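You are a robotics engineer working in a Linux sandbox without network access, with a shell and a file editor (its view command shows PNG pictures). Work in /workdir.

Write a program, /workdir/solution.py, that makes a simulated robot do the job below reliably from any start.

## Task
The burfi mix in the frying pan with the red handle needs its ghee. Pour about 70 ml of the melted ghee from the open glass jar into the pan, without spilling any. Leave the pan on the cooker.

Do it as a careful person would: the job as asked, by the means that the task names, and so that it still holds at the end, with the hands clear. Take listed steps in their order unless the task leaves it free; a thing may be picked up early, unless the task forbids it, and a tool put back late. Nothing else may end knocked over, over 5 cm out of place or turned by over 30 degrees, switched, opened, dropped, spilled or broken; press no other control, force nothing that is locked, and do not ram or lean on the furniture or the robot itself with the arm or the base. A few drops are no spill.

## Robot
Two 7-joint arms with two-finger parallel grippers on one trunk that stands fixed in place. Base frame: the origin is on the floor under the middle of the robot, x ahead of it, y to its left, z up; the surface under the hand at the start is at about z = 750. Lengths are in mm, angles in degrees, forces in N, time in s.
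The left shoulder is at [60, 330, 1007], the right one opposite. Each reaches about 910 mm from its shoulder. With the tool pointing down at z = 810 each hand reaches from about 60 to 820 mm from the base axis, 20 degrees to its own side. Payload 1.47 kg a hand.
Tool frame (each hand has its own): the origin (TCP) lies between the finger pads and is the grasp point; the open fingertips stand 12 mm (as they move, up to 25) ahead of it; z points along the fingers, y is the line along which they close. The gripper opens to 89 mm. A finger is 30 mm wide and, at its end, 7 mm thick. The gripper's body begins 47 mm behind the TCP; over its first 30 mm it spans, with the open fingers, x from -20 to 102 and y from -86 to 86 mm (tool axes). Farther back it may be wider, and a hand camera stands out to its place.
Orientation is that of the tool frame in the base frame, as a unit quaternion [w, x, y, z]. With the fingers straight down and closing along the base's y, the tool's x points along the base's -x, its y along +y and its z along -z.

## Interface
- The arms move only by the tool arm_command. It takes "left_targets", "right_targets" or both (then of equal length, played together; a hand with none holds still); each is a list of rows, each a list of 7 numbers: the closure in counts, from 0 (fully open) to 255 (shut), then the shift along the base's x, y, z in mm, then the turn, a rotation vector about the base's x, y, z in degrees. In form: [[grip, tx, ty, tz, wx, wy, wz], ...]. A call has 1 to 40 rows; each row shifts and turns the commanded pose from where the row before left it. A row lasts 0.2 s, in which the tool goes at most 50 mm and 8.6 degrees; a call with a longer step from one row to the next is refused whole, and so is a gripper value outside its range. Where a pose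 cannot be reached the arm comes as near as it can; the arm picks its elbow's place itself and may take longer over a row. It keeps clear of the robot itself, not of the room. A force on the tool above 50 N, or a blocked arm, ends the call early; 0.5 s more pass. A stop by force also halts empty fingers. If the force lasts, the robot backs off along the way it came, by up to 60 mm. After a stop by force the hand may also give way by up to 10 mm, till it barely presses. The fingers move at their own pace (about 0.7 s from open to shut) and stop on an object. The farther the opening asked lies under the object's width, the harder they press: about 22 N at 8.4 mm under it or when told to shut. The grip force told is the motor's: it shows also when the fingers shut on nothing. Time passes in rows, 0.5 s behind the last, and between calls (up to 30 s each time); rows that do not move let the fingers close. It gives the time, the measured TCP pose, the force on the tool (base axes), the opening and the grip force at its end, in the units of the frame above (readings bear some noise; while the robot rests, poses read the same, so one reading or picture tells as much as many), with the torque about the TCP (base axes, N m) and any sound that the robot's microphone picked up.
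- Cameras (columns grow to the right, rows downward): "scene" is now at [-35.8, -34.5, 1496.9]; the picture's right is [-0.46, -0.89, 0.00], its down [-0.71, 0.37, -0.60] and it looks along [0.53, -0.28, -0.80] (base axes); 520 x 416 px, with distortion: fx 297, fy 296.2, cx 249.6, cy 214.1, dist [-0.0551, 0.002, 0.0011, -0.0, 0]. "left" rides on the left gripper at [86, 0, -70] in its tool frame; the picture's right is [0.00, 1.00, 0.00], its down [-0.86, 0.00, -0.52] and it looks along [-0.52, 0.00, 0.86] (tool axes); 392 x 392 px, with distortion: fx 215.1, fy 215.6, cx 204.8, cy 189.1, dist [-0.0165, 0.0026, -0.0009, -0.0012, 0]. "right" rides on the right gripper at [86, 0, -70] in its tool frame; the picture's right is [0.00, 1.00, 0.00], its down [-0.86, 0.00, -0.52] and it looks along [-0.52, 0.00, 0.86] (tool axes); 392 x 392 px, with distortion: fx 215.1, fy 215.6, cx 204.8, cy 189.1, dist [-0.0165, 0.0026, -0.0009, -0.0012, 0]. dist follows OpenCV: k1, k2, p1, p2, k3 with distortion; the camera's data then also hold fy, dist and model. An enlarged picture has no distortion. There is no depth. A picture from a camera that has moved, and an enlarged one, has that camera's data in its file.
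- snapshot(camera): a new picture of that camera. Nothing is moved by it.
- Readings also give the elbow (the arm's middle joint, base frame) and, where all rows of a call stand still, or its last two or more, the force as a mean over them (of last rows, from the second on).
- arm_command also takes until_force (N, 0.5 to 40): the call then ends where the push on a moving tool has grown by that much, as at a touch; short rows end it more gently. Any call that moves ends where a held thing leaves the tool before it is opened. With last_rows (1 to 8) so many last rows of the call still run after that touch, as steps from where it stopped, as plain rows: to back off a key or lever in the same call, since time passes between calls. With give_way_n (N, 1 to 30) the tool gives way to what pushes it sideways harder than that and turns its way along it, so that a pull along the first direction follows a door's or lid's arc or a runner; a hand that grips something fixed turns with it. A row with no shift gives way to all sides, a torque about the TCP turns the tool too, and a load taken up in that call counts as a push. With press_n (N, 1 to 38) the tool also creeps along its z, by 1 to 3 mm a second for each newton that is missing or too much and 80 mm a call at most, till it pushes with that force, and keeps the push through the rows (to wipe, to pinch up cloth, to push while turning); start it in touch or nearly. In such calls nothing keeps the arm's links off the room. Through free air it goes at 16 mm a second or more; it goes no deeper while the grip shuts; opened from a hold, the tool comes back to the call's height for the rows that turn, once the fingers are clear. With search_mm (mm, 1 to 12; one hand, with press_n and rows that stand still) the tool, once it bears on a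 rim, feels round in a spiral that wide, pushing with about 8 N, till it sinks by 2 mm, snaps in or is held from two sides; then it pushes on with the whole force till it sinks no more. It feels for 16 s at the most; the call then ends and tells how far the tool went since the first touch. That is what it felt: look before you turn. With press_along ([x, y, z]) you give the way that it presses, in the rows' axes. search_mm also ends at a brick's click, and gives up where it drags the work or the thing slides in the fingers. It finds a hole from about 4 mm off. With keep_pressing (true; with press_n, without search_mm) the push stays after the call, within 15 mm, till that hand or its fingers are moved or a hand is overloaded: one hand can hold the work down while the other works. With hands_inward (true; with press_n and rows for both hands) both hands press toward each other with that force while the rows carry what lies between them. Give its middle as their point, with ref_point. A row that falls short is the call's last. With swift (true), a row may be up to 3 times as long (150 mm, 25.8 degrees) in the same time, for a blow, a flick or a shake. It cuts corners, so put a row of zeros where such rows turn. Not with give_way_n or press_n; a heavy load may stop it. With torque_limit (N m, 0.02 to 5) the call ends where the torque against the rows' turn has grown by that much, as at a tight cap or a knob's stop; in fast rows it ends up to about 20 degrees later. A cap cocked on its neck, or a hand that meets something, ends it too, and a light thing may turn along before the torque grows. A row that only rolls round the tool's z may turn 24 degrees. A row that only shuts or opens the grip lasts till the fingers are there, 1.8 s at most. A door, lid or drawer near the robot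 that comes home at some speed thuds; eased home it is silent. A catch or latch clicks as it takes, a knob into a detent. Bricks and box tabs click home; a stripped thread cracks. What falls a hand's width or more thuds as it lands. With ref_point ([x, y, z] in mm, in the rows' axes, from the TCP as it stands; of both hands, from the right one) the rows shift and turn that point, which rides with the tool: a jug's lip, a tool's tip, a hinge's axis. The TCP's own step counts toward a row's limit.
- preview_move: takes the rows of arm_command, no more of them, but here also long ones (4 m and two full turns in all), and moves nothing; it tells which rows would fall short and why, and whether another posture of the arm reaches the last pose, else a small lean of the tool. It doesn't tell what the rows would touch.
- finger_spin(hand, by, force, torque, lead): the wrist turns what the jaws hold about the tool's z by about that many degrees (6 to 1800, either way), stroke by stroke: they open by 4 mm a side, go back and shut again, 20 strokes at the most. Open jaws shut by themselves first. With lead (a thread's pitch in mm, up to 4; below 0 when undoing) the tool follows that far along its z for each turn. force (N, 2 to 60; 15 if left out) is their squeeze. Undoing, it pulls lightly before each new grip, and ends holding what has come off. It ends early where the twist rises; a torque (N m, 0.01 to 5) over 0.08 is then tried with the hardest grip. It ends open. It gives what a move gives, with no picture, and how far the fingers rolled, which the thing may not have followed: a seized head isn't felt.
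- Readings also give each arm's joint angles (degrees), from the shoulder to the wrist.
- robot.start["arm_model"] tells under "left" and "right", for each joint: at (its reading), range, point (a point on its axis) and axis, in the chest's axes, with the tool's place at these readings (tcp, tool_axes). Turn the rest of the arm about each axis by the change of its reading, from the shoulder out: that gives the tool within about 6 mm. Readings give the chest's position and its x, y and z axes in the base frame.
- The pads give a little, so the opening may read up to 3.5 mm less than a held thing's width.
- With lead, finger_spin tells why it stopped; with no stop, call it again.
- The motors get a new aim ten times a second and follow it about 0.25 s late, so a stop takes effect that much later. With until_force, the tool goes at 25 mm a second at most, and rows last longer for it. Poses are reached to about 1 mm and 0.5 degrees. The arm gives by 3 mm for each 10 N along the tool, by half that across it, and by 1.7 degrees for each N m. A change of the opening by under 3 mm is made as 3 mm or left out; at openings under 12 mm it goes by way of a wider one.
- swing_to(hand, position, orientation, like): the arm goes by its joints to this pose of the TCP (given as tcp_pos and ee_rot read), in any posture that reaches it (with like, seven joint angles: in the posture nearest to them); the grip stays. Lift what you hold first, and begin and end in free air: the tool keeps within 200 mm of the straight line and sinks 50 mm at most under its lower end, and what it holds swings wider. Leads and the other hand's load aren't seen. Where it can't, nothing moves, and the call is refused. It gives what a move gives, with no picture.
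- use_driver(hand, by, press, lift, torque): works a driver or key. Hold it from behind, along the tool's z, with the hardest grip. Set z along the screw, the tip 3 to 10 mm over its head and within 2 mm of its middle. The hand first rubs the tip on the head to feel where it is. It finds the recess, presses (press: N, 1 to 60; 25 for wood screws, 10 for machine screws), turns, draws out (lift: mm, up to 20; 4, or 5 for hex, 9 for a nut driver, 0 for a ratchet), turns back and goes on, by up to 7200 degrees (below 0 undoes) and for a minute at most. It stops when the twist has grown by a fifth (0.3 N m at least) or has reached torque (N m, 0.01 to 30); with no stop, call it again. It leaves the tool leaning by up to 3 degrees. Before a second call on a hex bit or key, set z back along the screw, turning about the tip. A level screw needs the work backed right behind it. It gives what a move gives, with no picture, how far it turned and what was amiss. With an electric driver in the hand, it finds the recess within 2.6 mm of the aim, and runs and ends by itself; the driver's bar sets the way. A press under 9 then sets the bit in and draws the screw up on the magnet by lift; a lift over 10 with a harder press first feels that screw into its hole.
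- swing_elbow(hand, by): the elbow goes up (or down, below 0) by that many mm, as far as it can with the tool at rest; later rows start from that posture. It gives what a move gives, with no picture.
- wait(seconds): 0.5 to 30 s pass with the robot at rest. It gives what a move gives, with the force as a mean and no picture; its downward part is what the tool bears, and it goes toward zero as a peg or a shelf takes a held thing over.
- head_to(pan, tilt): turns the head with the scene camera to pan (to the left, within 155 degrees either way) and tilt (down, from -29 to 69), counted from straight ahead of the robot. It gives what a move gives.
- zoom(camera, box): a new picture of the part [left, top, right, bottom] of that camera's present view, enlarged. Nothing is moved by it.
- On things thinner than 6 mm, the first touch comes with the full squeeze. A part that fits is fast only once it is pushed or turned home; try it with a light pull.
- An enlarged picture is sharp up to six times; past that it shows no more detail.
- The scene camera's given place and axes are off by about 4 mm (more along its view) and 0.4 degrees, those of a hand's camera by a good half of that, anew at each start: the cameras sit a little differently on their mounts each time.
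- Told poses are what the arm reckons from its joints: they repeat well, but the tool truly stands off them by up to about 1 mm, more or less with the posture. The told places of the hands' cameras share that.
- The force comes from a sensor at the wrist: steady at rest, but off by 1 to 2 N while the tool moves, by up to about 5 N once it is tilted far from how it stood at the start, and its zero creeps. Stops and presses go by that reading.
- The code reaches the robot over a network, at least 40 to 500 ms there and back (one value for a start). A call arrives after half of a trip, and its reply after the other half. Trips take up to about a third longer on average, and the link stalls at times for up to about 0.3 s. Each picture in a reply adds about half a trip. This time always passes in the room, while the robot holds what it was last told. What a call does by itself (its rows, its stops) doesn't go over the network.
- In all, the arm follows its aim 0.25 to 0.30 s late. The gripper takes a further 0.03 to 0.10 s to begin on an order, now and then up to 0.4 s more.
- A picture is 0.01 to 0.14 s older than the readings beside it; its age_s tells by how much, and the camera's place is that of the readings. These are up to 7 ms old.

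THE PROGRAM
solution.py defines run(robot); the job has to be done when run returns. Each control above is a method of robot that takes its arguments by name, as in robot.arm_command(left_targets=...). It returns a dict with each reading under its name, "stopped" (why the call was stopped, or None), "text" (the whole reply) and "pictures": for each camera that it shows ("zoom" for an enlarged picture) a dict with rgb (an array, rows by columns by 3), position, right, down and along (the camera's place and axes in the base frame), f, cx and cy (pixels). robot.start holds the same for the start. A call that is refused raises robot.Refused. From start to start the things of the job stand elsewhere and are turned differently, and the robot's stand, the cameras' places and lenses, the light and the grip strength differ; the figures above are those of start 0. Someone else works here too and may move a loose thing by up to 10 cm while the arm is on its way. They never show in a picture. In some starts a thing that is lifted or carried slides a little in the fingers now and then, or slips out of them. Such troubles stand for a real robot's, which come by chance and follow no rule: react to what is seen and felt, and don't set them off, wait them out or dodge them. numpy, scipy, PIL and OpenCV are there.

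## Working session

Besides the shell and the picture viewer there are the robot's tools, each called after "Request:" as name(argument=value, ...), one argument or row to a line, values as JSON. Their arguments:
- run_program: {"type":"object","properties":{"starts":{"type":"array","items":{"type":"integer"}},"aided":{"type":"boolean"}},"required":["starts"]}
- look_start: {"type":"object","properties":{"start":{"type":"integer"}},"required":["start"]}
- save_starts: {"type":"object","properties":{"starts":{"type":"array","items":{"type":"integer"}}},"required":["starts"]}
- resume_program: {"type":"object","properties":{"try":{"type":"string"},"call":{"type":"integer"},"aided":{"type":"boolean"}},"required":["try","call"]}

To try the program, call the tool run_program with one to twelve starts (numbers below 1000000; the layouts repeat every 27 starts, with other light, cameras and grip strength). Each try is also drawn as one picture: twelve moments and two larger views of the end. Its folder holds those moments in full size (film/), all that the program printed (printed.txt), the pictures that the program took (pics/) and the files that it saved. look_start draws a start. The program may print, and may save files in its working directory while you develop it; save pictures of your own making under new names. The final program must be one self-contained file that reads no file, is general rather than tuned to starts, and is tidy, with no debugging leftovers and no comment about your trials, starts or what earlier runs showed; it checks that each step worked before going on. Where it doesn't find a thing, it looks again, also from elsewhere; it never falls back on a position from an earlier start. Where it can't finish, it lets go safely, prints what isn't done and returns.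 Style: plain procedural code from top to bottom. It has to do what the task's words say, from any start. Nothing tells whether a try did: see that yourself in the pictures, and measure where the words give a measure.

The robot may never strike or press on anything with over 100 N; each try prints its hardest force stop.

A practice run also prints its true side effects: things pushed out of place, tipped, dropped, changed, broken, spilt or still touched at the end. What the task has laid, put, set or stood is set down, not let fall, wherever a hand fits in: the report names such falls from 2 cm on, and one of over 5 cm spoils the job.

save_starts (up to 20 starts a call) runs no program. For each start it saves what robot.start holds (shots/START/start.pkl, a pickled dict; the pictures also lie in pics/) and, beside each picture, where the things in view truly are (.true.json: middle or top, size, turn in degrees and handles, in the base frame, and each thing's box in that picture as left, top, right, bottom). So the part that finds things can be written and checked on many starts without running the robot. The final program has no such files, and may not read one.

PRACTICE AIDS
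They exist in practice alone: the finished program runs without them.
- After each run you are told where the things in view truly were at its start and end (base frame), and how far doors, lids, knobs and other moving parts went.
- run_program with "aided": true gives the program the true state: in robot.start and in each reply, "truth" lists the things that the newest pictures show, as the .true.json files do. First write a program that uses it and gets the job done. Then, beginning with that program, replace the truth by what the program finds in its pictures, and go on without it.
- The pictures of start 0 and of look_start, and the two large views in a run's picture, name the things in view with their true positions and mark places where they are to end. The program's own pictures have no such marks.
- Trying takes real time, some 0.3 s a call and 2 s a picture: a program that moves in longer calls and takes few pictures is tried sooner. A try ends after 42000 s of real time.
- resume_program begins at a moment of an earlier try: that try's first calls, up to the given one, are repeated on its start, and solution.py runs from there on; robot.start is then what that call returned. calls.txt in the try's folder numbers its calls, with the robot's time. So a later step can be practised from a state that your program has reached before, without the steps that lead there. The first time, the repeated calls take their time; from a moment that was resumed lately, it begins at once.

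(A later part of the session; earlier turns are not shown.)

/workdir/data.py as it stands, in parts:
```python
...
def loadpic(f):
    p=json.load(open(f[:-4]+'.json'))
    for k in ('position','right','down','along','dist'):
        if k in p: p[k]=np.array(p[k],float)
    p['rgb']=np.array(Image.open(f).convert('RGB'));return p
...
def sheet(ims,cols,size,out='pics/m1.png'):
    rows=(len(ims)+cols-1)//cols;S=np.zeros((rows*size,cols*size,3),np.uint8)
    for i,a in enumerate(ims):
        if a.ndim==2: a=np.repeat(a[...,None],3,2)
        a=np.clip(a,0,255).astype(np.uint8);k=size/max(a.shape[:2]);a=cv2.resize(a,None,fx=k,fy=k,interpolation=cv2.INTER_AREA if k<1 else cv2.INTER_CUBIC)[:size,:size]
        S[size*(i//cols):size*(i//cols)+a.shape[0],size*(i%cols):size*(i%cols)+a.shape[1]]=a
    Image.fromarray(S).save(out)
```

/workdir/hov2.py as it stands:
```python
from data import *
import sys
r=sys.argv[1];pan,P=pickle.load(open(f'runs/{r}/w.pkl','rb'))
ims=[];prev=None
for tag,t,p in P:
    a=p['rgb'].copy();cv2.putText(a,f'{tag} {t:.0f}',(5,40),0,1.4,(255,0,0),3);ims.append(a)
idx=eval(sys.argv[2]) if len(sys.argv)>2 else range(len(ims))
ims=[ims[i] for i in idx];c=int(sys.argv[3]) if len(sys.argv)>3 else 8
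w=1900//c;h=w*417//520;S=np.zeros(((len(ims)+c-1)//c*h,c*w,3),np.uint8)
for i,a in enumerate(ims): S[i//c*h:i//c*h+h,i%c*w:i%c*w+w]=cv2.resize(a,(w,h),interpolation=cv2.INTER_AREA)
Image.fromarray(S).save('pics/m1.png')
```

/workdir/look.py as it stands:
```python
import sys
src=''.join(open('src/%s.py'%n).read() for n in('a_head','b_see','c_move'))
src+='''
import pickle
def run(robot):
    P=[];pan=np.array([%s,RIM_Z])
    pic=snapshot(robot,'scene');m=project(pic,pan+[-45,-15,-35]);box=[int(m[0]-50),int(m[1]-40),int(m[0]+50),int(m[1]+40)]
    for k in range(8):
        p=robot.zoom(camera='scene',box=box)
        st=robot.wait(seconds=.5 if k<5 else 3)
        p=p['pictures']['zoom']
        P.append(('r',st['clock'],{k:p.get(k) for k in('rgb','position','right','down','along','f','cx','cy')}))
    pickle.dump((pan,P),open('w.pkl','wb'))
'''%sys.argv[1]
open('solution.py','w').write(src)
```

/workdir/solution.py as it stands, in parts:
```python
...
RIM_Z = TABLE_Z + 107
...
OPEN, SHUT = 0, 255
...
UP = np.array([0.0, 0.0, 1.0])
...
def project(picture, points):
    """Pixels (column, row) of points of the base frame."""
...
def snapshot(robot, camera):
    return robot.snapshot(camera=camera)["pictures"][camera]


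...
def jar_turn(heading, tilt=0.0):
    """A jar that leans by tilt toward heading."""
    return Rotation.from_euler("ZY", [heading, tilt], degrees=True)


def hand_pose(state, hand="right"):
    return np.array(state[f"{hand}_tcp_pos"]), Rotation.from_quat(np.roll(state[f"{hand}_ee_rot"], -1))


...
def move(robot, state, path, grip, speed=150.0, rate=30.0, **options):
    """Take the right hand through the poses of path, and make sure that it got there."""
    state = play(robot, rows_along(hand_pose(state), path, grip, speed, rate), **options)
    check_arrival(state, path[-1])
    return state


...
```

View /workdir/pics/m1.png

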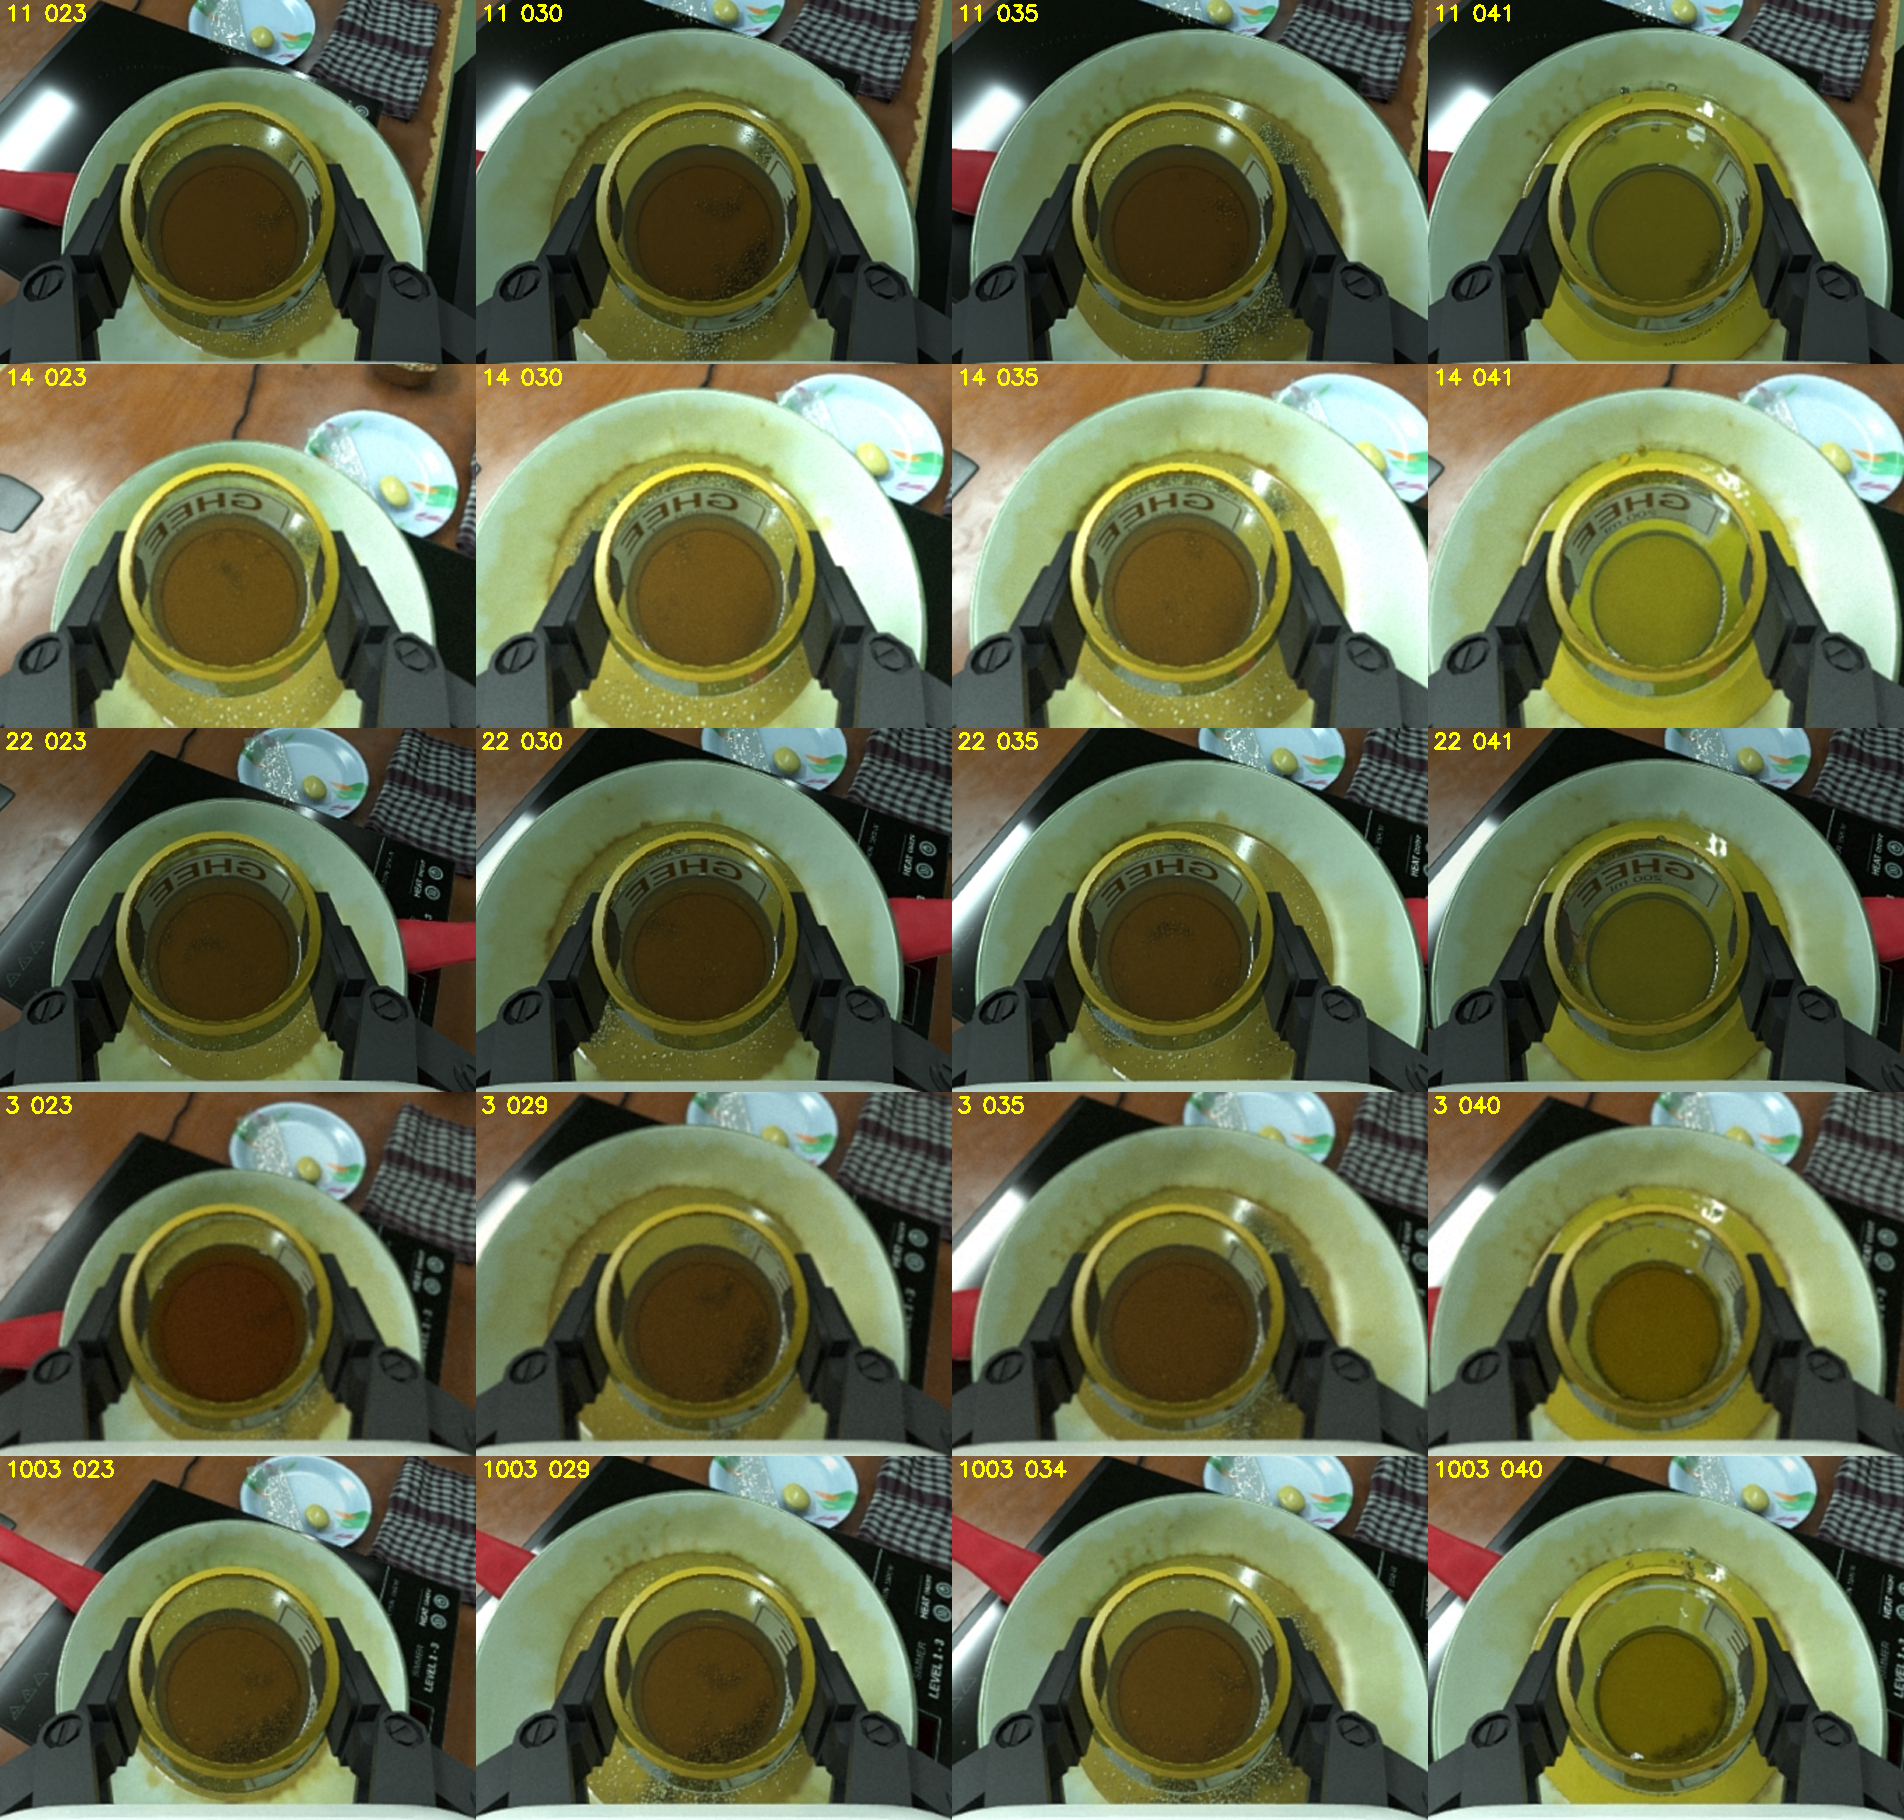

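```bash
cd /workdir && python3 - <<'EOF'
import pickle,numpy as np
L=pickle.load(open('runs/020_start1005/dev.pkl','rb'));n=0
for e in L:
    if e[0][0] in '=!':
        if 13<=n<=27 and e[0] in('=find_held_ring','=find_pan'): print('   ',e[0],np.round(e[2],1))
        continue
    n+=1
    if 13<=n<=27 and e[0]=='arm_command':
        r=np.array(e[1]['right_targets']);print(n,len(r),r[:,1:].sum(0).round(1),e[2]['clock'],e[2]['right_tcp_pos'],e[2]['right_contact_force'],e[2]['right_opening'])
from data import *
ims=[loadpic(f'runs/020_start1005/pics/{k}.png')['rgb'] for k in('004_zoom','023_right','026_right')]
ims[1]=ims[1][150:370,90:340];ims[2]=ims[2][120:370,70:360]
sheet(ims,3,620)
EOF
```

```text
13 1 [0 0 0 0 0 0] 26.4 [363.5, 137.4, 805.6] [0.0, 0.5, -0.6] 67.2
    =find_held_ring [371.5 137.2 828.2]
16 11 [  0.   0. 170.   0.   0.   0.] 30.7 [363.4, 137.2, 977.1] [-0.4, -0.1, -2.8] 66.7
18 12 [ 1.578e+02 -2.698e+02  3.300e+00  1.000e-01 -2.000e-01 -4.500e+01] 34.4 [520.6, -131.5, 980.2] [0.0, 0.5, -3.2] 65.3
    =find_pan [ 528. -151.  857.]
20 2 [ -8.9   9.4 -49.8  -0.3   0.2   0.2] 36.3 [511.9, -122.8, 929.5] [-0.5, 0.0, -3.4] 65.3
21 1 [-0.2  0.7  0.9  0.2 -0.2 -0. ] 37.5 [511.9, -121.8, 930.3] [-0.2, 0.1, -3.5] 65.3
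    =find_held_ring [ 516.  -123.8  948. ]
24 2 [-10.1  -8.3   5.3   3.    1.6  -0. ] 40.2 [501.2, -130.0, 935.7] [0.0, 0.5, -3.1] 65.3
    =find_held_ring [ 505.8 -132.6  951.8]
27 4 [22.4  9.9  1.2  0.5 -0.   0. ] 43.1 [524.8, -119.6, 936.8] [0.0, 0.2, -3.2] 65.3
```

View /workdir/pics/m1.png

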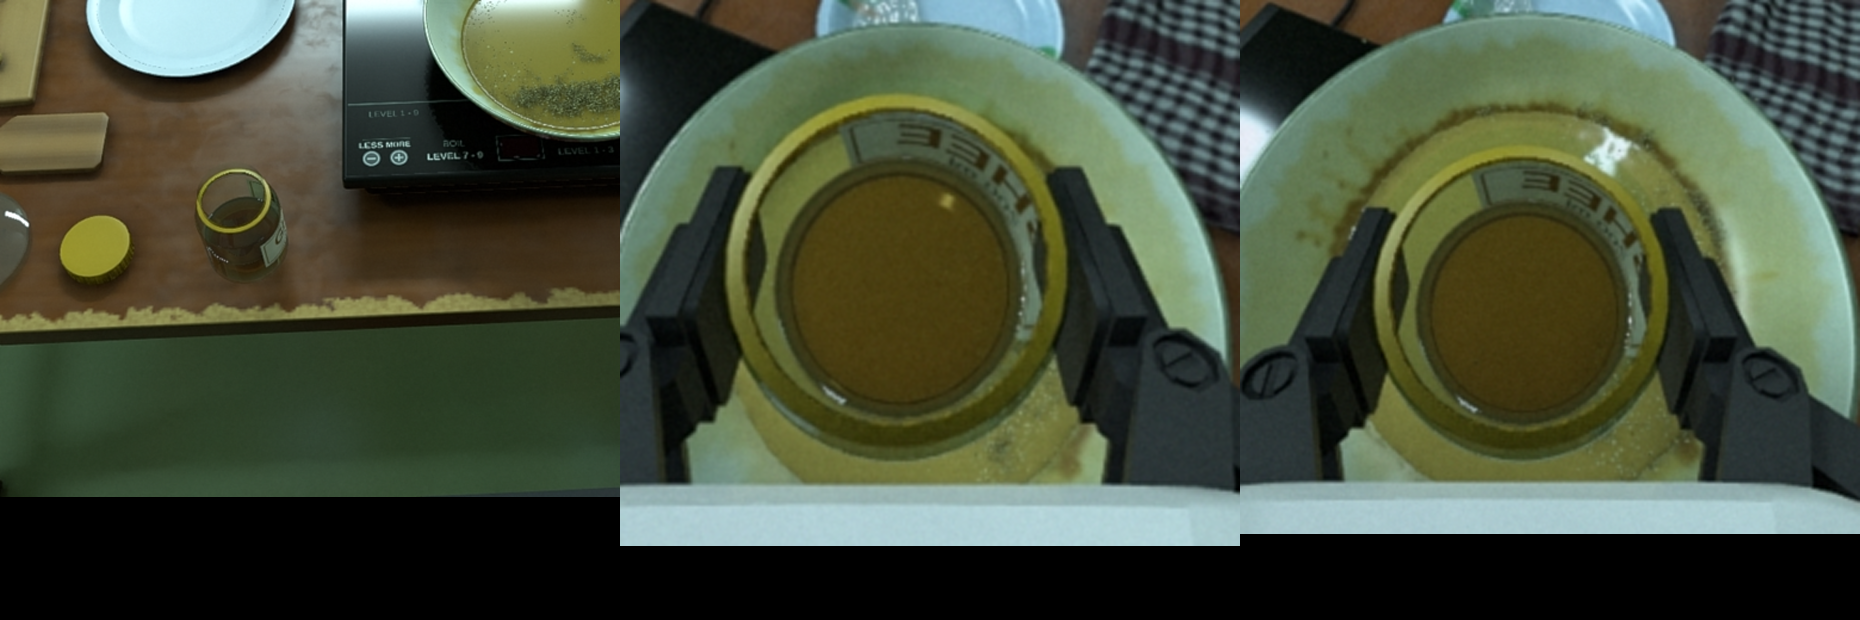

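```bash
cd /workdir && sed -i 's/for k in range(8):/for k in range(4):/; s/seconds=.5 if k<5 else 3/seconds=.5 if k<2 else 3/' look.py && python3 look.py 530,-152
```

```text
(no output)
```

Request:
resume_program(
  try="020_start1005",
  call=16,
)

```text
start 1005: the program ran to its end; ended at 44 s after 9 calls; force stops 0; side effects: none; picture: runs/024_start1005/film.png
truly, at the start (base frame, mm): ghee jar middle [368.0, 133.0, 799.0], turned 14.0 degrees; frying pan middle [573.0, -140.0, 854.0], turned 12.0 degrees; minus key middle [414.0, 25.0, 811.0], slid to -0.0 (shut 0.0, open 0.0); plus key middle [414.0, 2.0, 811.0], slid to -0.0 (shut 0.0, open 0.0); heat key middle [415.0, -202.0, 811.0], slid to -0.0 (shut 0.0, open 0.0); power key middle [415.0, -225.0, 811.0], slid to -0.0 (shut 0.0, open 0.0); ghee jar lid middle [370.0, 260.0, 757.0], turned 90.0 degrees
truly, at the end (base frame, mm): ghee jar middle [369.0, 135.0, 970.0], turned 17.0 degrees; frying pan middle [573.0, -140.0, 854.0], turned 12.0 degrees; minus key middle [414.0, 25.0, 811.0], slid to -0.0 (shut 0.0, open 0.0); plus key middle [414.0, 2.0, 811.0], slid to -0.0 (shut 0.0, open 0.0); ghee jar lid middle [370.0, 260.0, 757.0], turned 90.0 degrees; mixer jar lid middle [378.0, 375.0, 769.0], turned 90.0 degrees; wooden paddle middle [482.0, 363.0, 755.0], turned 90.0 degrees; speed knob middle [384.0, 477.0, 800.0], turned to 0.0 degrees (shut 0.0, open 120.0); mixer grinder middle [433.0, 563.0, 816.0], turned -30.0 degrees; white plate middle [649.0, 205.0, 760.0], turned 90.0 degrees; induction cooker middle [582.0, -100.0, 781.0], turned 90.0 degrees; burfi portion middle [567.0, 399.0, 771.0]; wooden board middle [625.0, 425.0, 756.0], turned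 93.0 degrees
truly, parts that move: minus key slides from 0 (shut) to 0 (open) mm: -0 at the start, -0 to -0 on the way, -0 at the end; plus key slides from 0 (shut) to 0 (open) mm: -0 at the start, -0 to -0 on the way, -0 at the end; heat key slides from 0 (shut) to 0 (open) mm: -0 at the start, -0 to -0 on the way, -0 at the end; power key slides from 0 (shut) to 0 (open) mm: -0 at the start, -0 to -0 on the way, -0 at the end; speed knob turns from 0 (shut) to 120 (open) degrees: 0 at the start, 0 to 0 on the way, 0 at the end
```

Request:
resume_program(
  try="020_start1005",
  call=18,
)

```text
start 1005: the program ran to its end; ended at 48 s after 9 calls; force stops 0; side effects: none; picture: runs/025_start1005/film.png
truly, at the start (base frame, mm): ghee jar middle [368.0, 133.0, 799.0], turned 14.0 degrees; frying pan middle [573.0, -140.0, 854.0], turned 12.0 degrees; minus key middle [414.0, 25.0, 811.0], slid to -0.0 (shut 0.0, open 0.0); plus key middle [414.0, 2.0, 811.0], slid to -0.0 (shut 0.0, open 0.0); heat key middle [415.0, -202.0, 811.0], slid to -0.0 (shut 0.0, open 0.0); power key middle [415.0, -225.0, 811.0], slid to -0.0 (shut 0.0, open 0.0); ghee jar lid middle [370.0, 260.0, 757.0], turned 90.0 degrees
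truly, at the end (base frame, mm): ghee jar middle [524.0, -137.0, 974.0], turned -30.0 degrees; frying pan middle [573.0, -140.0, 854.0], turned 12.0 degrees; induction cooker middle [582.0, -100.0, 781.0], turned 90.0 degrees; heat key middle [415.0, -202.0, 811.0], slid to -0.0 (shut 0.0, open 0.0); power key middle [415.0, -225.0, 811.0], slid to -0.0 (shut 0.0, open 0.0); ghee lump middle [562.0, -322.0, 763.0]; polythene sheet middle [623.0, -317.0, 764.0], its own corners [[685.0, -359.0, 771.0], [613.0, -244.0, 776.0], [615.0, -257.0, 777.0], [668.0, -358.0, 797.0]], 44% lying open; flowered plate middle [587.0, -341.0, 760.0], turned 90.0 degrees; speed knob middle [384.0, 477.0, 800.0], turned to 0.0 degrees (shut 0.0, open 120.0); mixer grinder middle [433.0, 563.0, 816.0], turned -30.0 degrees; checked towel middle [405.0, -392.0, 754.0], its own corners [[462.0, -498.0, 751.0], [460.0, -274.0, 751.0], [341.0, -290.0, 763.0], [344.0, -509.0, 757.0]], 34% lying open; mixer jar lid middle [378.0, 375.0, 769.0], turned 90.0 degrees; white plate middle [649.0, 205.0, 760.0], turned 90.0 degrees
truly, parts that move: minus key slides from 0 (shut) to 0 (open) mm: -0 at the start, -0 to -0 on the way, -0 at the end; plus key slides from 0 (shut) to 0 (open) mm: -0 at the start, -0 to -0 on the way, -0 at the end; heat key slides from 0 (shut) to 0 (open) mm: -0 at the start, -0 to -0 on the way, -0 at the end; power key slides from 0 (shut) to 0 (open) mm: -0 at the start, -0 to -0 on the way, -0 at the end; speed knob turns from 0 (shut) to 120 (open) degrees: 0 at the start, 0 to 0 on the way, 0 at the end
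```

```bash
cd /workdir && python3 hov2.py 024_start1005 "range(4)" 4 && cp pics/m1.png pics/m2.png && python3 hov2.py 025_start1005 "range(4)" 4 && python3 -c "
from PIL import Image
import numpy as np
Image.fromarray(np.vstack([np.array(Image.open('pics/m%d.png'%i)) for i in (2,1)])).save('pics/m1.png')"
```

```text
(no output)
```

View /workdir/pics/m1.png

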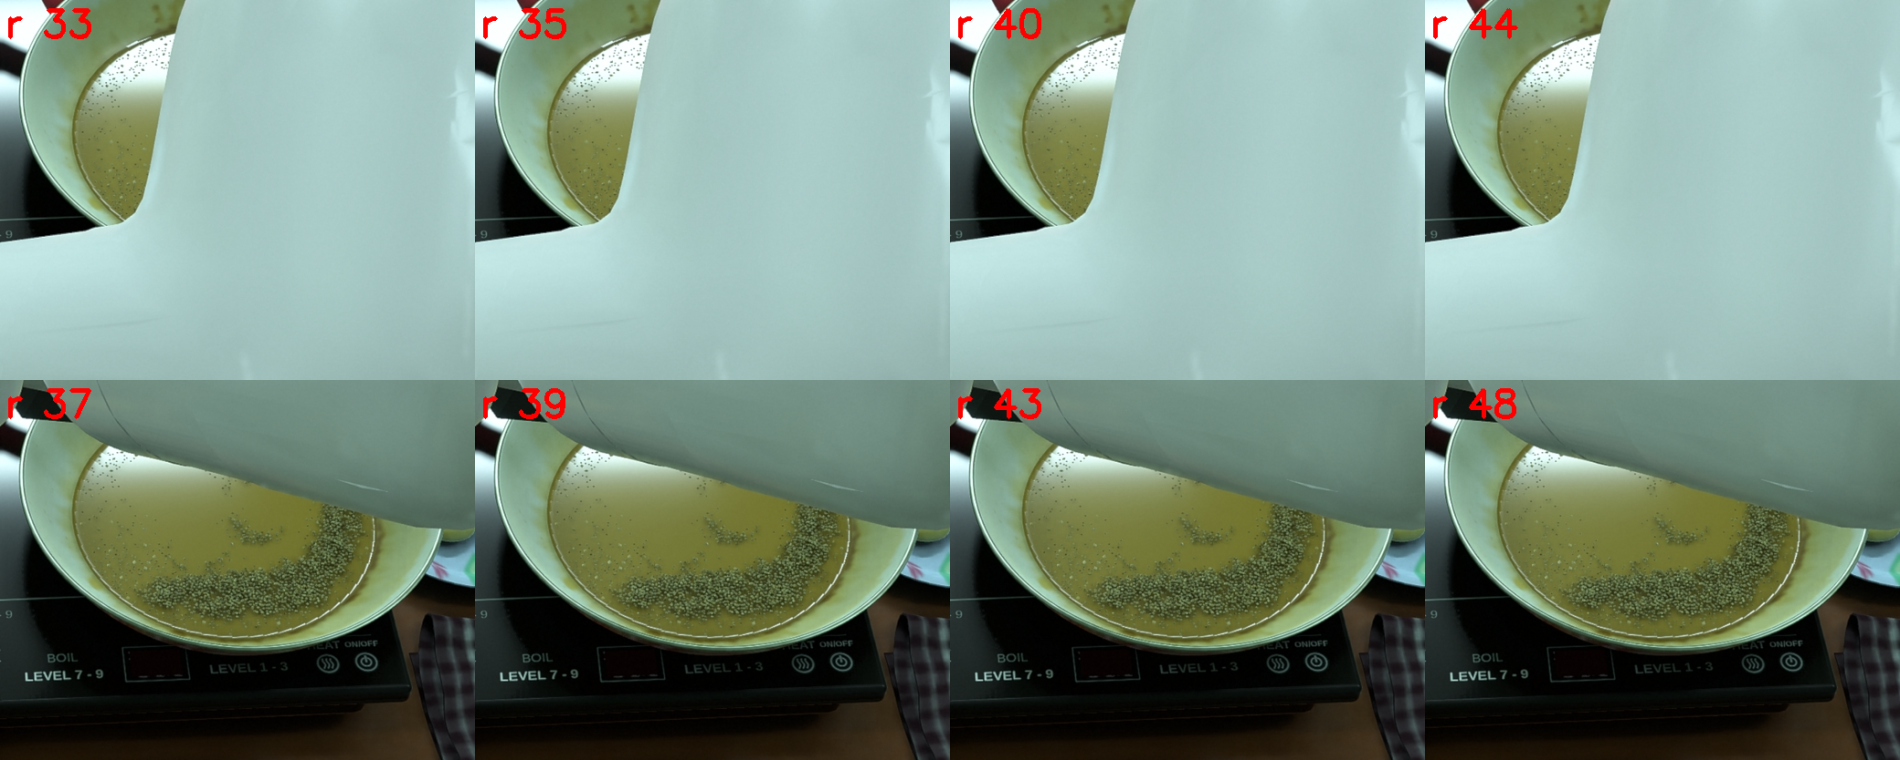

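```bash
cd /workdir && cat slide.py; python3 - <<'EOF'
import pickle,glob,numpy as np
from scipy.spatial.transform import Rotation as R
for f in sorted(glob.glob('runs/0*/dev.pkl')):
    L=pickle.load(open(f,'rb'));out=[];st=None;n=0
    for e in L:
        if e[0][0] not in '=!':
            n+=1
            if 'right_tcp_pos' in e[2]: st=e[2]
        elif e[0]=='=find_held_ring' and e[2] is not None:
            T=R.from_quat(np.roll(st['right_ee_rot'],-1));v=T.inv().apply(e[2]-np.array(st['right_tcp_pos']));out.append('%d:%.0f,%.0f/%.1f'%(n,v[0],v[2],st['right_opening']))
    print(f[5:-8],' '.join(out))
EOF
```

```text
from data import *
import sys
from scipy.spatial.transform import Rotation as Ro
np.set_printoptions(precision=1,suppress=True,linewidth=200)
for r in sys.argv[1:]:
    L=pickle.load(open(f'runs/{r}/dev.pkl','rb'));o=[];last=None
    for n,a,b in L:
        if isinstance(b,dict) and 'right_tcp_pos' in b:
            st=b;p=np.array(b['right_tcp_pos']);R=Ro.from_quat(np.roll(b['right_ee_rot'],-1))
            pitch=np.degrees(np.arcsin(-R.apply([0,0,1])[2]))
            if b['right_opening']<80 and '-v' not in r: o.append(f"{b['clock']:.0f}s z{p[2]:.0f} o{b['right_opening']} g{b['right_grasp_force']:.0f}")
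            if b['stopped'] and 'left the tool' in b['stopped']: o.append('['+b['stopped']+' '+b['text'][-160:].replace('\n',' ')+']')
        if n=='=find_held_ring' and b is not None:
            ring=b;q=R.inv().apply(b-p);c,s=np.cos(np.radians(31)),np.sin(np.radians(31));o.append('RING fwd%.1f side%.1f up%.1f'%(q[2]*c+q[0]*s,q[1],q[0]*c-q[2]*s))
        if n=='=find_surface' and b is not None:
            d=ring-b;f=R.apply([0,0,1]);f[2]=0;f/=np.linalg.norm(f);o.append('LEAN %.1f/%.1f d%.1f'%(np.degrees(d@f/d[2]),np.degrees(d@np.cross([0,0,1],f)/d[2]),d[2]))
        if n=='=find_jar':o.append('jar'+str(b[:2] if b is not None else b))
    print(r,'; '.join(o),'\n')
013_start0 15:25,-7/67.1 24:25,-6/67.1 27:26,-6/67.1 29:26,-6/67.1
014_start0 15:24,-7/67.7 24:25,-6/67.1 27:24,-6/67.1 32:24,-7/67.1
014_start1 15:25,-8/67.1 24:26,-7/67.1 27:26,-7/67.1 32:26,-6/67.1
014_start2 15:27,-12/67.6 24:26,-12/67.6 27:26,-12/67.6 32:26,-12/67.6
014_start7 15:28,-12/66.0 24:27,-13/66.0 27:26,-13/66.0 32:26,-13/66.0
015_start0 15:25,-8/67.1 24:25,-6/67.1 27:26,-6/67.1 34:25,-7/67.1
015_start1 15:25,-8/67.1 24:26,-7/67.1 27:27,-6/67.1 30:26,-7/67.1 33:26,-7/67.1 36:26,-7/67.1 41:26,-7/67.1 46:26,-6/67.1
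015_start2 15:27,-12/67.2 24:26,-13/67.2 27:26,-12/67.2 34:27,-12/67.2
015_start7 15:28,-13/66.0 24:27,-14/66.0 27:27,-14/66.0 34:26,-14/66.0
016_start0 24:24,-7/67.1 33:25,-6/67.1 36:24,-6/67.1 39:25,-5/67.1 45:25,-5/67.1
016_start2 24:27,-12/67.6 33:26,-12/67.6 36:26,-12/67.6 39:26,-12/67.6 44:25,-12/67.6
016_start29 24:26,-8/65.5 37:25,-10/65.2 50:25,-8/66.0 59:23,-8/65.2 62:24,-7/65.2 65:24,-8/65.2 70:24,-8/65.2
016_start34 26:21,-5/66.1 41:21,-5/66.1 50:14,-5/65.2 53:13,-5/65.2 56:14,-5/65.2 61:5,-5/65.2
016_start7 24:27,-13/66.0 33:27,-14/66.0 36:26,-14/66.0 39:26,-14/66.0 46:26,-14/66.0
017_start1 15:26,-8/67.1 24:27,-7/67.1 27:27,-6/67.1 30:27,-7/67.1
017_start2 15:27,-12/67.6 24:26,-13/67.6 27:27,-13/67.6 30:27,-12/67.6
017_start29 15:25,-8/65.5 24:26,-7/65.5 27:26,-7/65.5 30:25,-7/65.5
017_start7 15:28,-13/66.0 24:27,-13/66.0 27:26,-13/66.0 30:27,-14/66.0
018_start11 15:25,-11/67.5 23:26,-9/67.5 26:26,-9/67.5 29:26,-9/67.5 32:26,-9/67.5 37:26,-11/67.5
019_start11 15:26,-10/67.5 23:27,-9/67.5 26:27,-9/67.5 29:27,-9/67.5 35:27,-9/67.5 40:26,-10/67.5
019_start14 15:28,-11/67.1 23:28,-10/67.1 26:28,-10/67.1 29:28,-10/67.1 35:28,-10/67.1 40:28,-11/67.1
019_start16 21:26,-11/66.9 29:27,-11/66.9 32:27,-11/66.9 35:26,-11/66.9 41:26,-10/66.9 46:27,-11/66.9
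019_start22 15:24,-7/65.7 23:25,-6/65.7 26:25,-6/65.7 29:25,-6/65.7 35:25,-5/65.7 40:24,-7/65.7
019_start23 16:25,-7/67.6 24:25,-8/67.6 27:25,-8/67.6 30:24,-8/67.6 36:24,-8/67.6 41:24,-7/67.2
019_start25 15:25,-9/66.8 23:25,-9/66.8 26:25,-9/66.8 29:25,-9/66.8 35:25,-9/66.8 40:25,-8/66.8
019_start3 15:24,-9/65.6 23:24,-8/65.6 26:24,-8/65.6 29:24,-8/65.6 35:24,-8/65.6 40:24,-9/65.6
019_start9 15:23,-4/67.6 23:23,-4/67.6 26:23,-4/67.6 29:23,-4/67.6 35:23,-3/67.6 40:23,-3/67.6
020_start1003 15:24,-8/65.7 23:23,-9/65.7 26:24,-8/65.7 29:24,-9/65.7 35:23,-8/65.7 40:16,-8/65.2
020_start1004 15:24,-8/66.0 23:24,-7/66.0 26:24,-7/66.0 29:24,-7/66.0 35:23,-7/65.3 41:23,-6/65.3 46:23,-7/65.3
020_start1005 15:23,-5/67.2 23:17,-6/65.3 26:16,-5/65.3 29:16,-6/65.3 35:15,-5/65.3 40:8,-2/65.5
020_start1007 15:24,-6/67.3 23:24,-6/67.3 26:24,-6/67.3 29:24,-6/67.3 35:24,-5/67.3 40:24,-6/67.3
020_start1009 22:23,-5/65.3 30:22,-5/65.3 33:23,-5/65.3 36:23,-5/65.3 42:22,-4/65.3 47:23,-5/65.3
020_start1011 15:24,-5/67.3 23:22,-5/67.0 26:23,-4/67.0 29:23,-5/67.0 35:22,-4/67.0 40:23,-4/67.0
020_start1012 15:26,-9/65.1 23:26,-9/65.1 26:26,-9/65.1 29:26,-8/65.1 35:26,-8/65.1 40:25,-4/65.5
020_start1014 15:26,-10/67.6 23:24,-10/67.2 26:23,-10/67.2 29:23,-10/67.2 35:23,-10/67.2 40:23,-10/67.2
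```

```bash
cd /workdir && python3 -c "
from data import *
ims=[]
for r,ii in (('016_start29',(-7,-4)),('016_start34',(-7,-4)),('020_start1014',(-7,-4)),('020_start1009',(-7,-4))):
    fs=sorted(glob.glob(f'runs/{r}/pics/*_right.png'))
    for f in [fs[i] for i in ii]:
        a=loadpic(f)['rgb'][100:360,40:380].copy();a=cv2.resize(a,None,fx=1.4,fy=1.4,interpolation=cv2.INTER_CUBIC);cv2.putText(a,r[9:]+' '+f[-13:-10],(5,20),0,.7,(255,255,0),2);ims.append(a)
Image.fromarray(np.vstack([np.hstack(ims[i:i+4]) for i in range(0,len(ims),4)])[:1820]).save('pics/m1.png')
"
```

```text
(no output)
```

View /workdir/pics/m1.png

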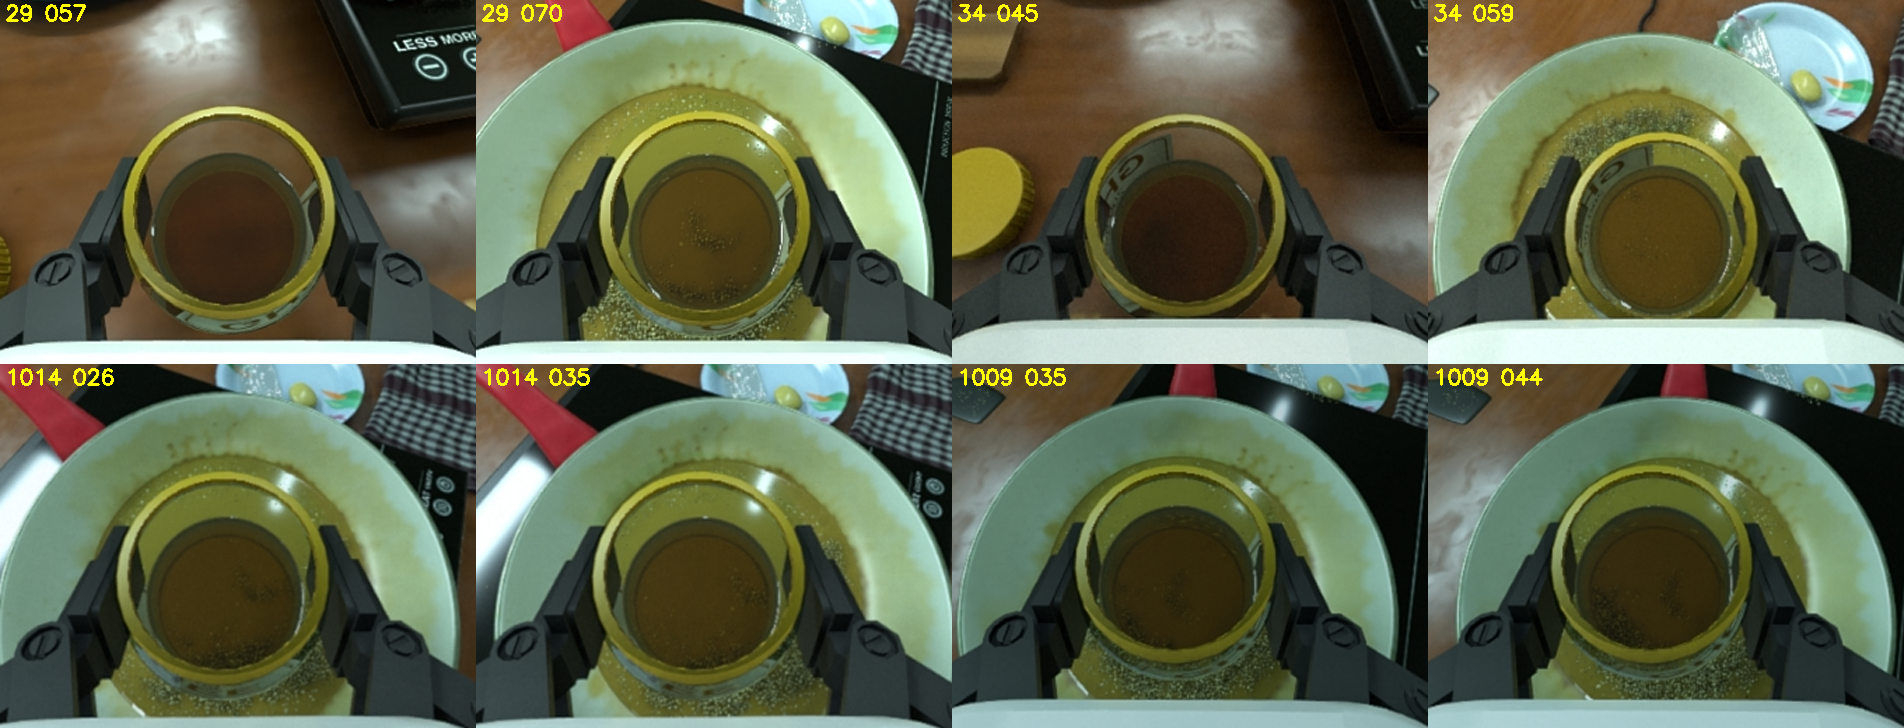

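```bash
cd /workdir && cat > look2.py <<'EOF'
import sys
src=''.join(open('src/%s.py'%n).read() for n in('a_head','b_see','c_move'))
src+='''
import pickle,traceback
def run(robot):
    P=[];pan=np.array([%s,RIM_Z]);S={'s':robot.start}
    pic=robot.start['pictures'].get('scene') or snapshot(robot,'scene');m=project(pic,pan+[-30,-15,-35]);box=[int(m[0]-60),int(m[1]-48),int(m[0]+60),int(m[1]+48)]
    def see(tag,n=1,gap=.5):
        for k in range(n):
            p=robot.zoom(camera='scene',box=box)['pictures']['zoom']
            P.append((tag,S['s']['clock'],{k:p.get(k) for k in('rgb','position','right','down','along','f','cx','cy')}))
            if k<n-1: S['s']=robot.wait(seconds=gap)
    def go(d,speed=150.):
        p,t=hand_pose(S['s']);S['s']=move(robot,S['s'],[(p+d,t)],SHUT,speed=speed)
    def tip(a,rate=25.,dz=0):
        p,t=hand_pose(S['s']);S['s']=move(robot,S['s'],[(p+dz*UP,Rotation.from_rotvec(a*jar_turn(-65).apply([0,1,0]),degrees=True)*t)],SHUT,rate=rate)
    try:
        %s
    except Exception: print(traceback.format_exc()[-400:])
    pickle.dump((pan,P),open('w.pkl','wb'))
'''%tuple(sys.argv[1:3])
open('solution.py','w').write(src)
EOF
python3 look2.py 545,-195 "go([0,0,200]);see('up',6,1.5);go([-100,260,0]);see('away',6,1.5)" && python3 -m py_compile solution.py
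```

```text
(no output)
```

Request:
resume_program(
  try="020_start1011",
  call=21,
)

```text
start 1011: the program ran to its end; ended at 54 s after 14 calls; force stops 0; side effects: spilled 10 ml or g; spilled 10 ml, and the words allow no drop; something was spilt; picture: runs/026_start1011/film.png
truly, at the start (base frame, mm): ghee jar middle [436.0, 84.0, 799.0], turned -95.0 degrees; frying pan middle [588.0, -164.0, 854.0], turned 43.0 degrees; minus key middle [414.0, -25.0, 811.0], slid to -0.0 (shut 0.0, open 0.0); ghee jar lid middle [370.0, 210.0, 757.0], turned 90.0 degrees; plus key middle [414.0, -48.0, 811.0], slid to -0.0 (shut 0.0, open 0.0); mixer jar lid middle [378.0, 325.0, 769.0], turned 90.0 degrees; wooden paddle middle [482.0, 312.0, 755.0], turned 90.0 degrees; heat key middle [414.0, -252.0, 811.0], slid to -0.0 (shut 0.0, open 0.0); power key middle [414.0, -275.0, 811.0], slid to -0.0 (shut 0.0, open 0.0); speed knob middle [384.0, 427.0, 800.0], turned to 0.0 degrees (shut 0.0, open 120.0); burfi portion middle [568.0, 349.0, 771.0]; white plate middle [649.0, 155.0, 760.0], turned 90.0 degrees
truly, at the end (base frame, mm): ghee jar middle [452.0, 58.0, 1120.0], turned -106.0 degrees; frying pan middle [588.0, -164.0, 854.0], turned 43.0 degrees; minus key middle [415.0, -25.0, 811.0], slid to -0.0 (shut 0.0, open 0.0); plus key middle [415.0, -48.0, 811.0], slid to -0.0 (shut 0.0, open 0.0); mixer grinder middle [434.0, 513.0, 816.0], turned -30.0 degrees; speed knob middle [384.0, 427.0, 800.0], turned to 0.0 degrees (shut 0.0, open 120.0); ghee jar lid middle [370.0, 210.0, 757.0], turned 90.0 degrees; induction cooker middle [582.0, -150.0, 781.0], turned 90.0 degrees; white plate middle [649.0, 155.0, 760.0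], turned 90.0 degrees; mixer jar lid middle [378.0, 325.0, 769.0], turned 90.0 degrees; wooden paddle middle [482.0, 312.0, 755.0], turned 90.0 degrees; heat key middle [415.0, -252.0, 811.0], slid to -0.0 (shut 0.0, open 0.0)
truly, parts that move: minus key slides from 0 (shut) to 0 (open) mm: -0 at the start, -0 to -0 on the way, -0 at the end; plus key slides from 0 (shut) to 0 (open) mm: -0 at the start, -0 to -0 on the way, -0 at the end; heat key slides from 0 (shut) to 0 (open) mm: -0 at the start, -0 to -0 on the way, -0 at the end; power key slides from 0 (shut) to 0 (open) mm: -0 at the start, -0 to -0 on the way, -0 at the end; speed knob turns from 0 (shut) to 120 (open) degrees: 0 at the start, 0 to 0 on the way, 0 at the end
)],SHUT,speed=speed)
                                 ~~~~^^^^^^^^^^^^^^^^^^^^^^^^^^^^^^^^^^^^^^^^^
  File "solution.py", line 312, in move
    check_arrival(state, path[-1])
    ~~~~~~~~~~~~~^^^^^^^^^^^^^^^^^
  File "solution.py", line 306, in check_arrival
    raise Trouble(f"the {hand} hand did not get to {goal[0].round()}")
<run_path>.Trouble: the right hand did not get to [ 440.   91. 1130.]
```

```bash
cd /workdir && cat runs/026_start1011/printed.txt; python3 hov2.py 026_start1011 "range(12)" 4
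```

```text
)],SHUT,speed=speed)
                                 ~~~~^^^^^^^^^^^^^^^^^^^^^^^^^^^^^^^^^^^^^^^^^
  File "solution.py", line 312, in move
    check_arrival(state, path[-1])
    ~~~~~~~~~~~~~^^^^^^^^^^^^^^^^^
  File "solution.py", line 306, in check_arrival
    raise Trouble(f"the {hand} hand did not get to {goal[0].round()}")
<run_path>.Trouble: the right hand did not get to [ 440.   91. 1130.]
Traceback (most recent call last):
  File "/workdir/hov2.py", line 8, in <module>
    ims=[ims[i] for i in idx];c=int(sys.argv[3]) if len(sys.argv)>3 else 8
         ~~~^^^
IndexError: list index out of range
```

View /workdir/pics/m1.png

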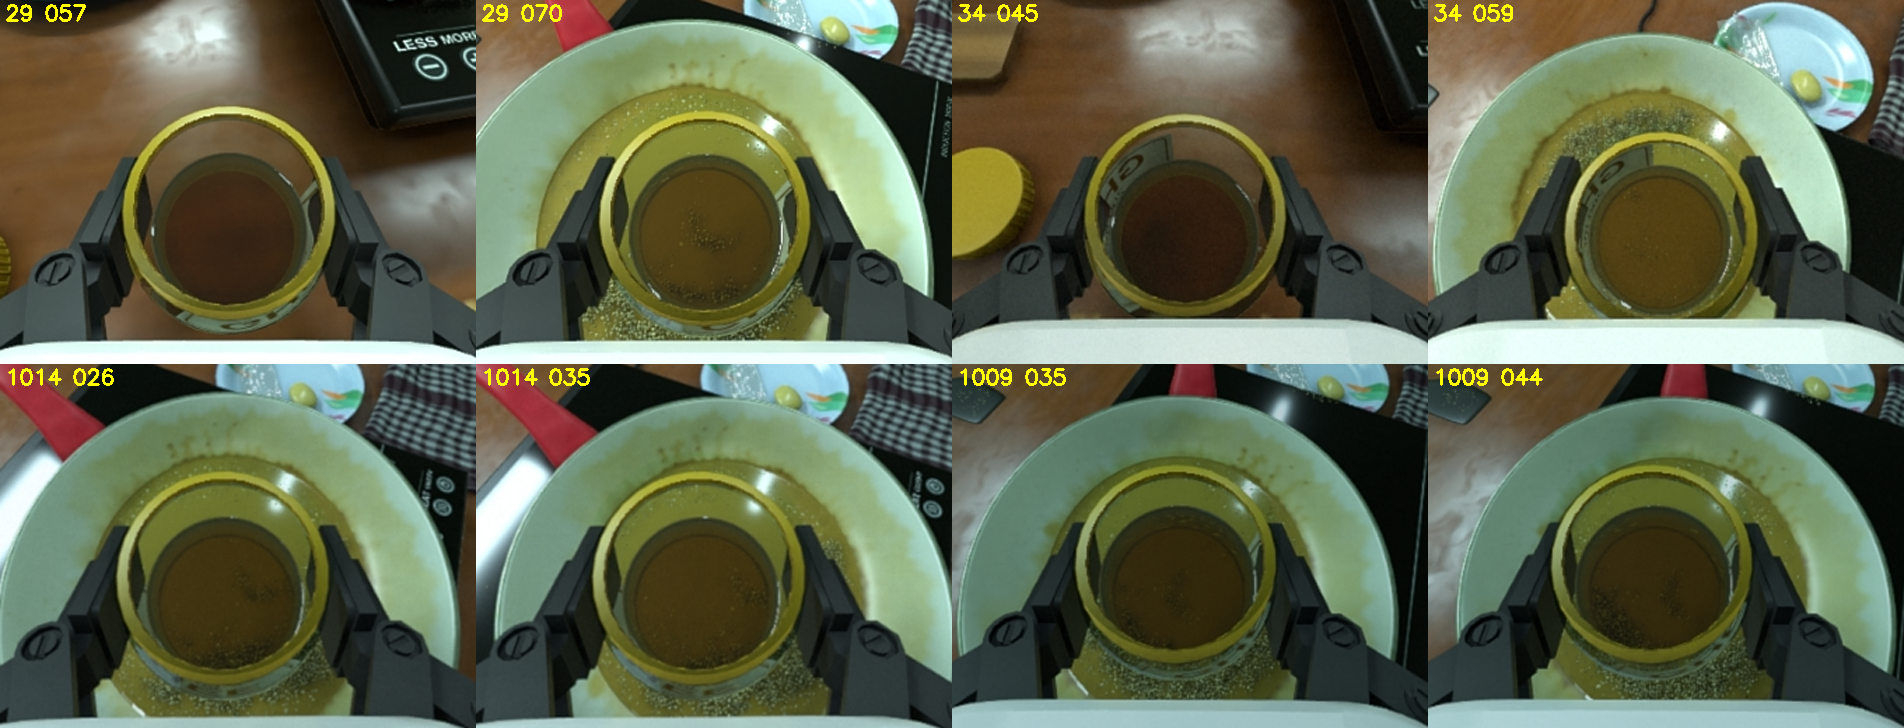

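```bash
cd /workdir && python3 hov2.py 026_start1011 "range(6)" 3
```

```text
(no output)
```

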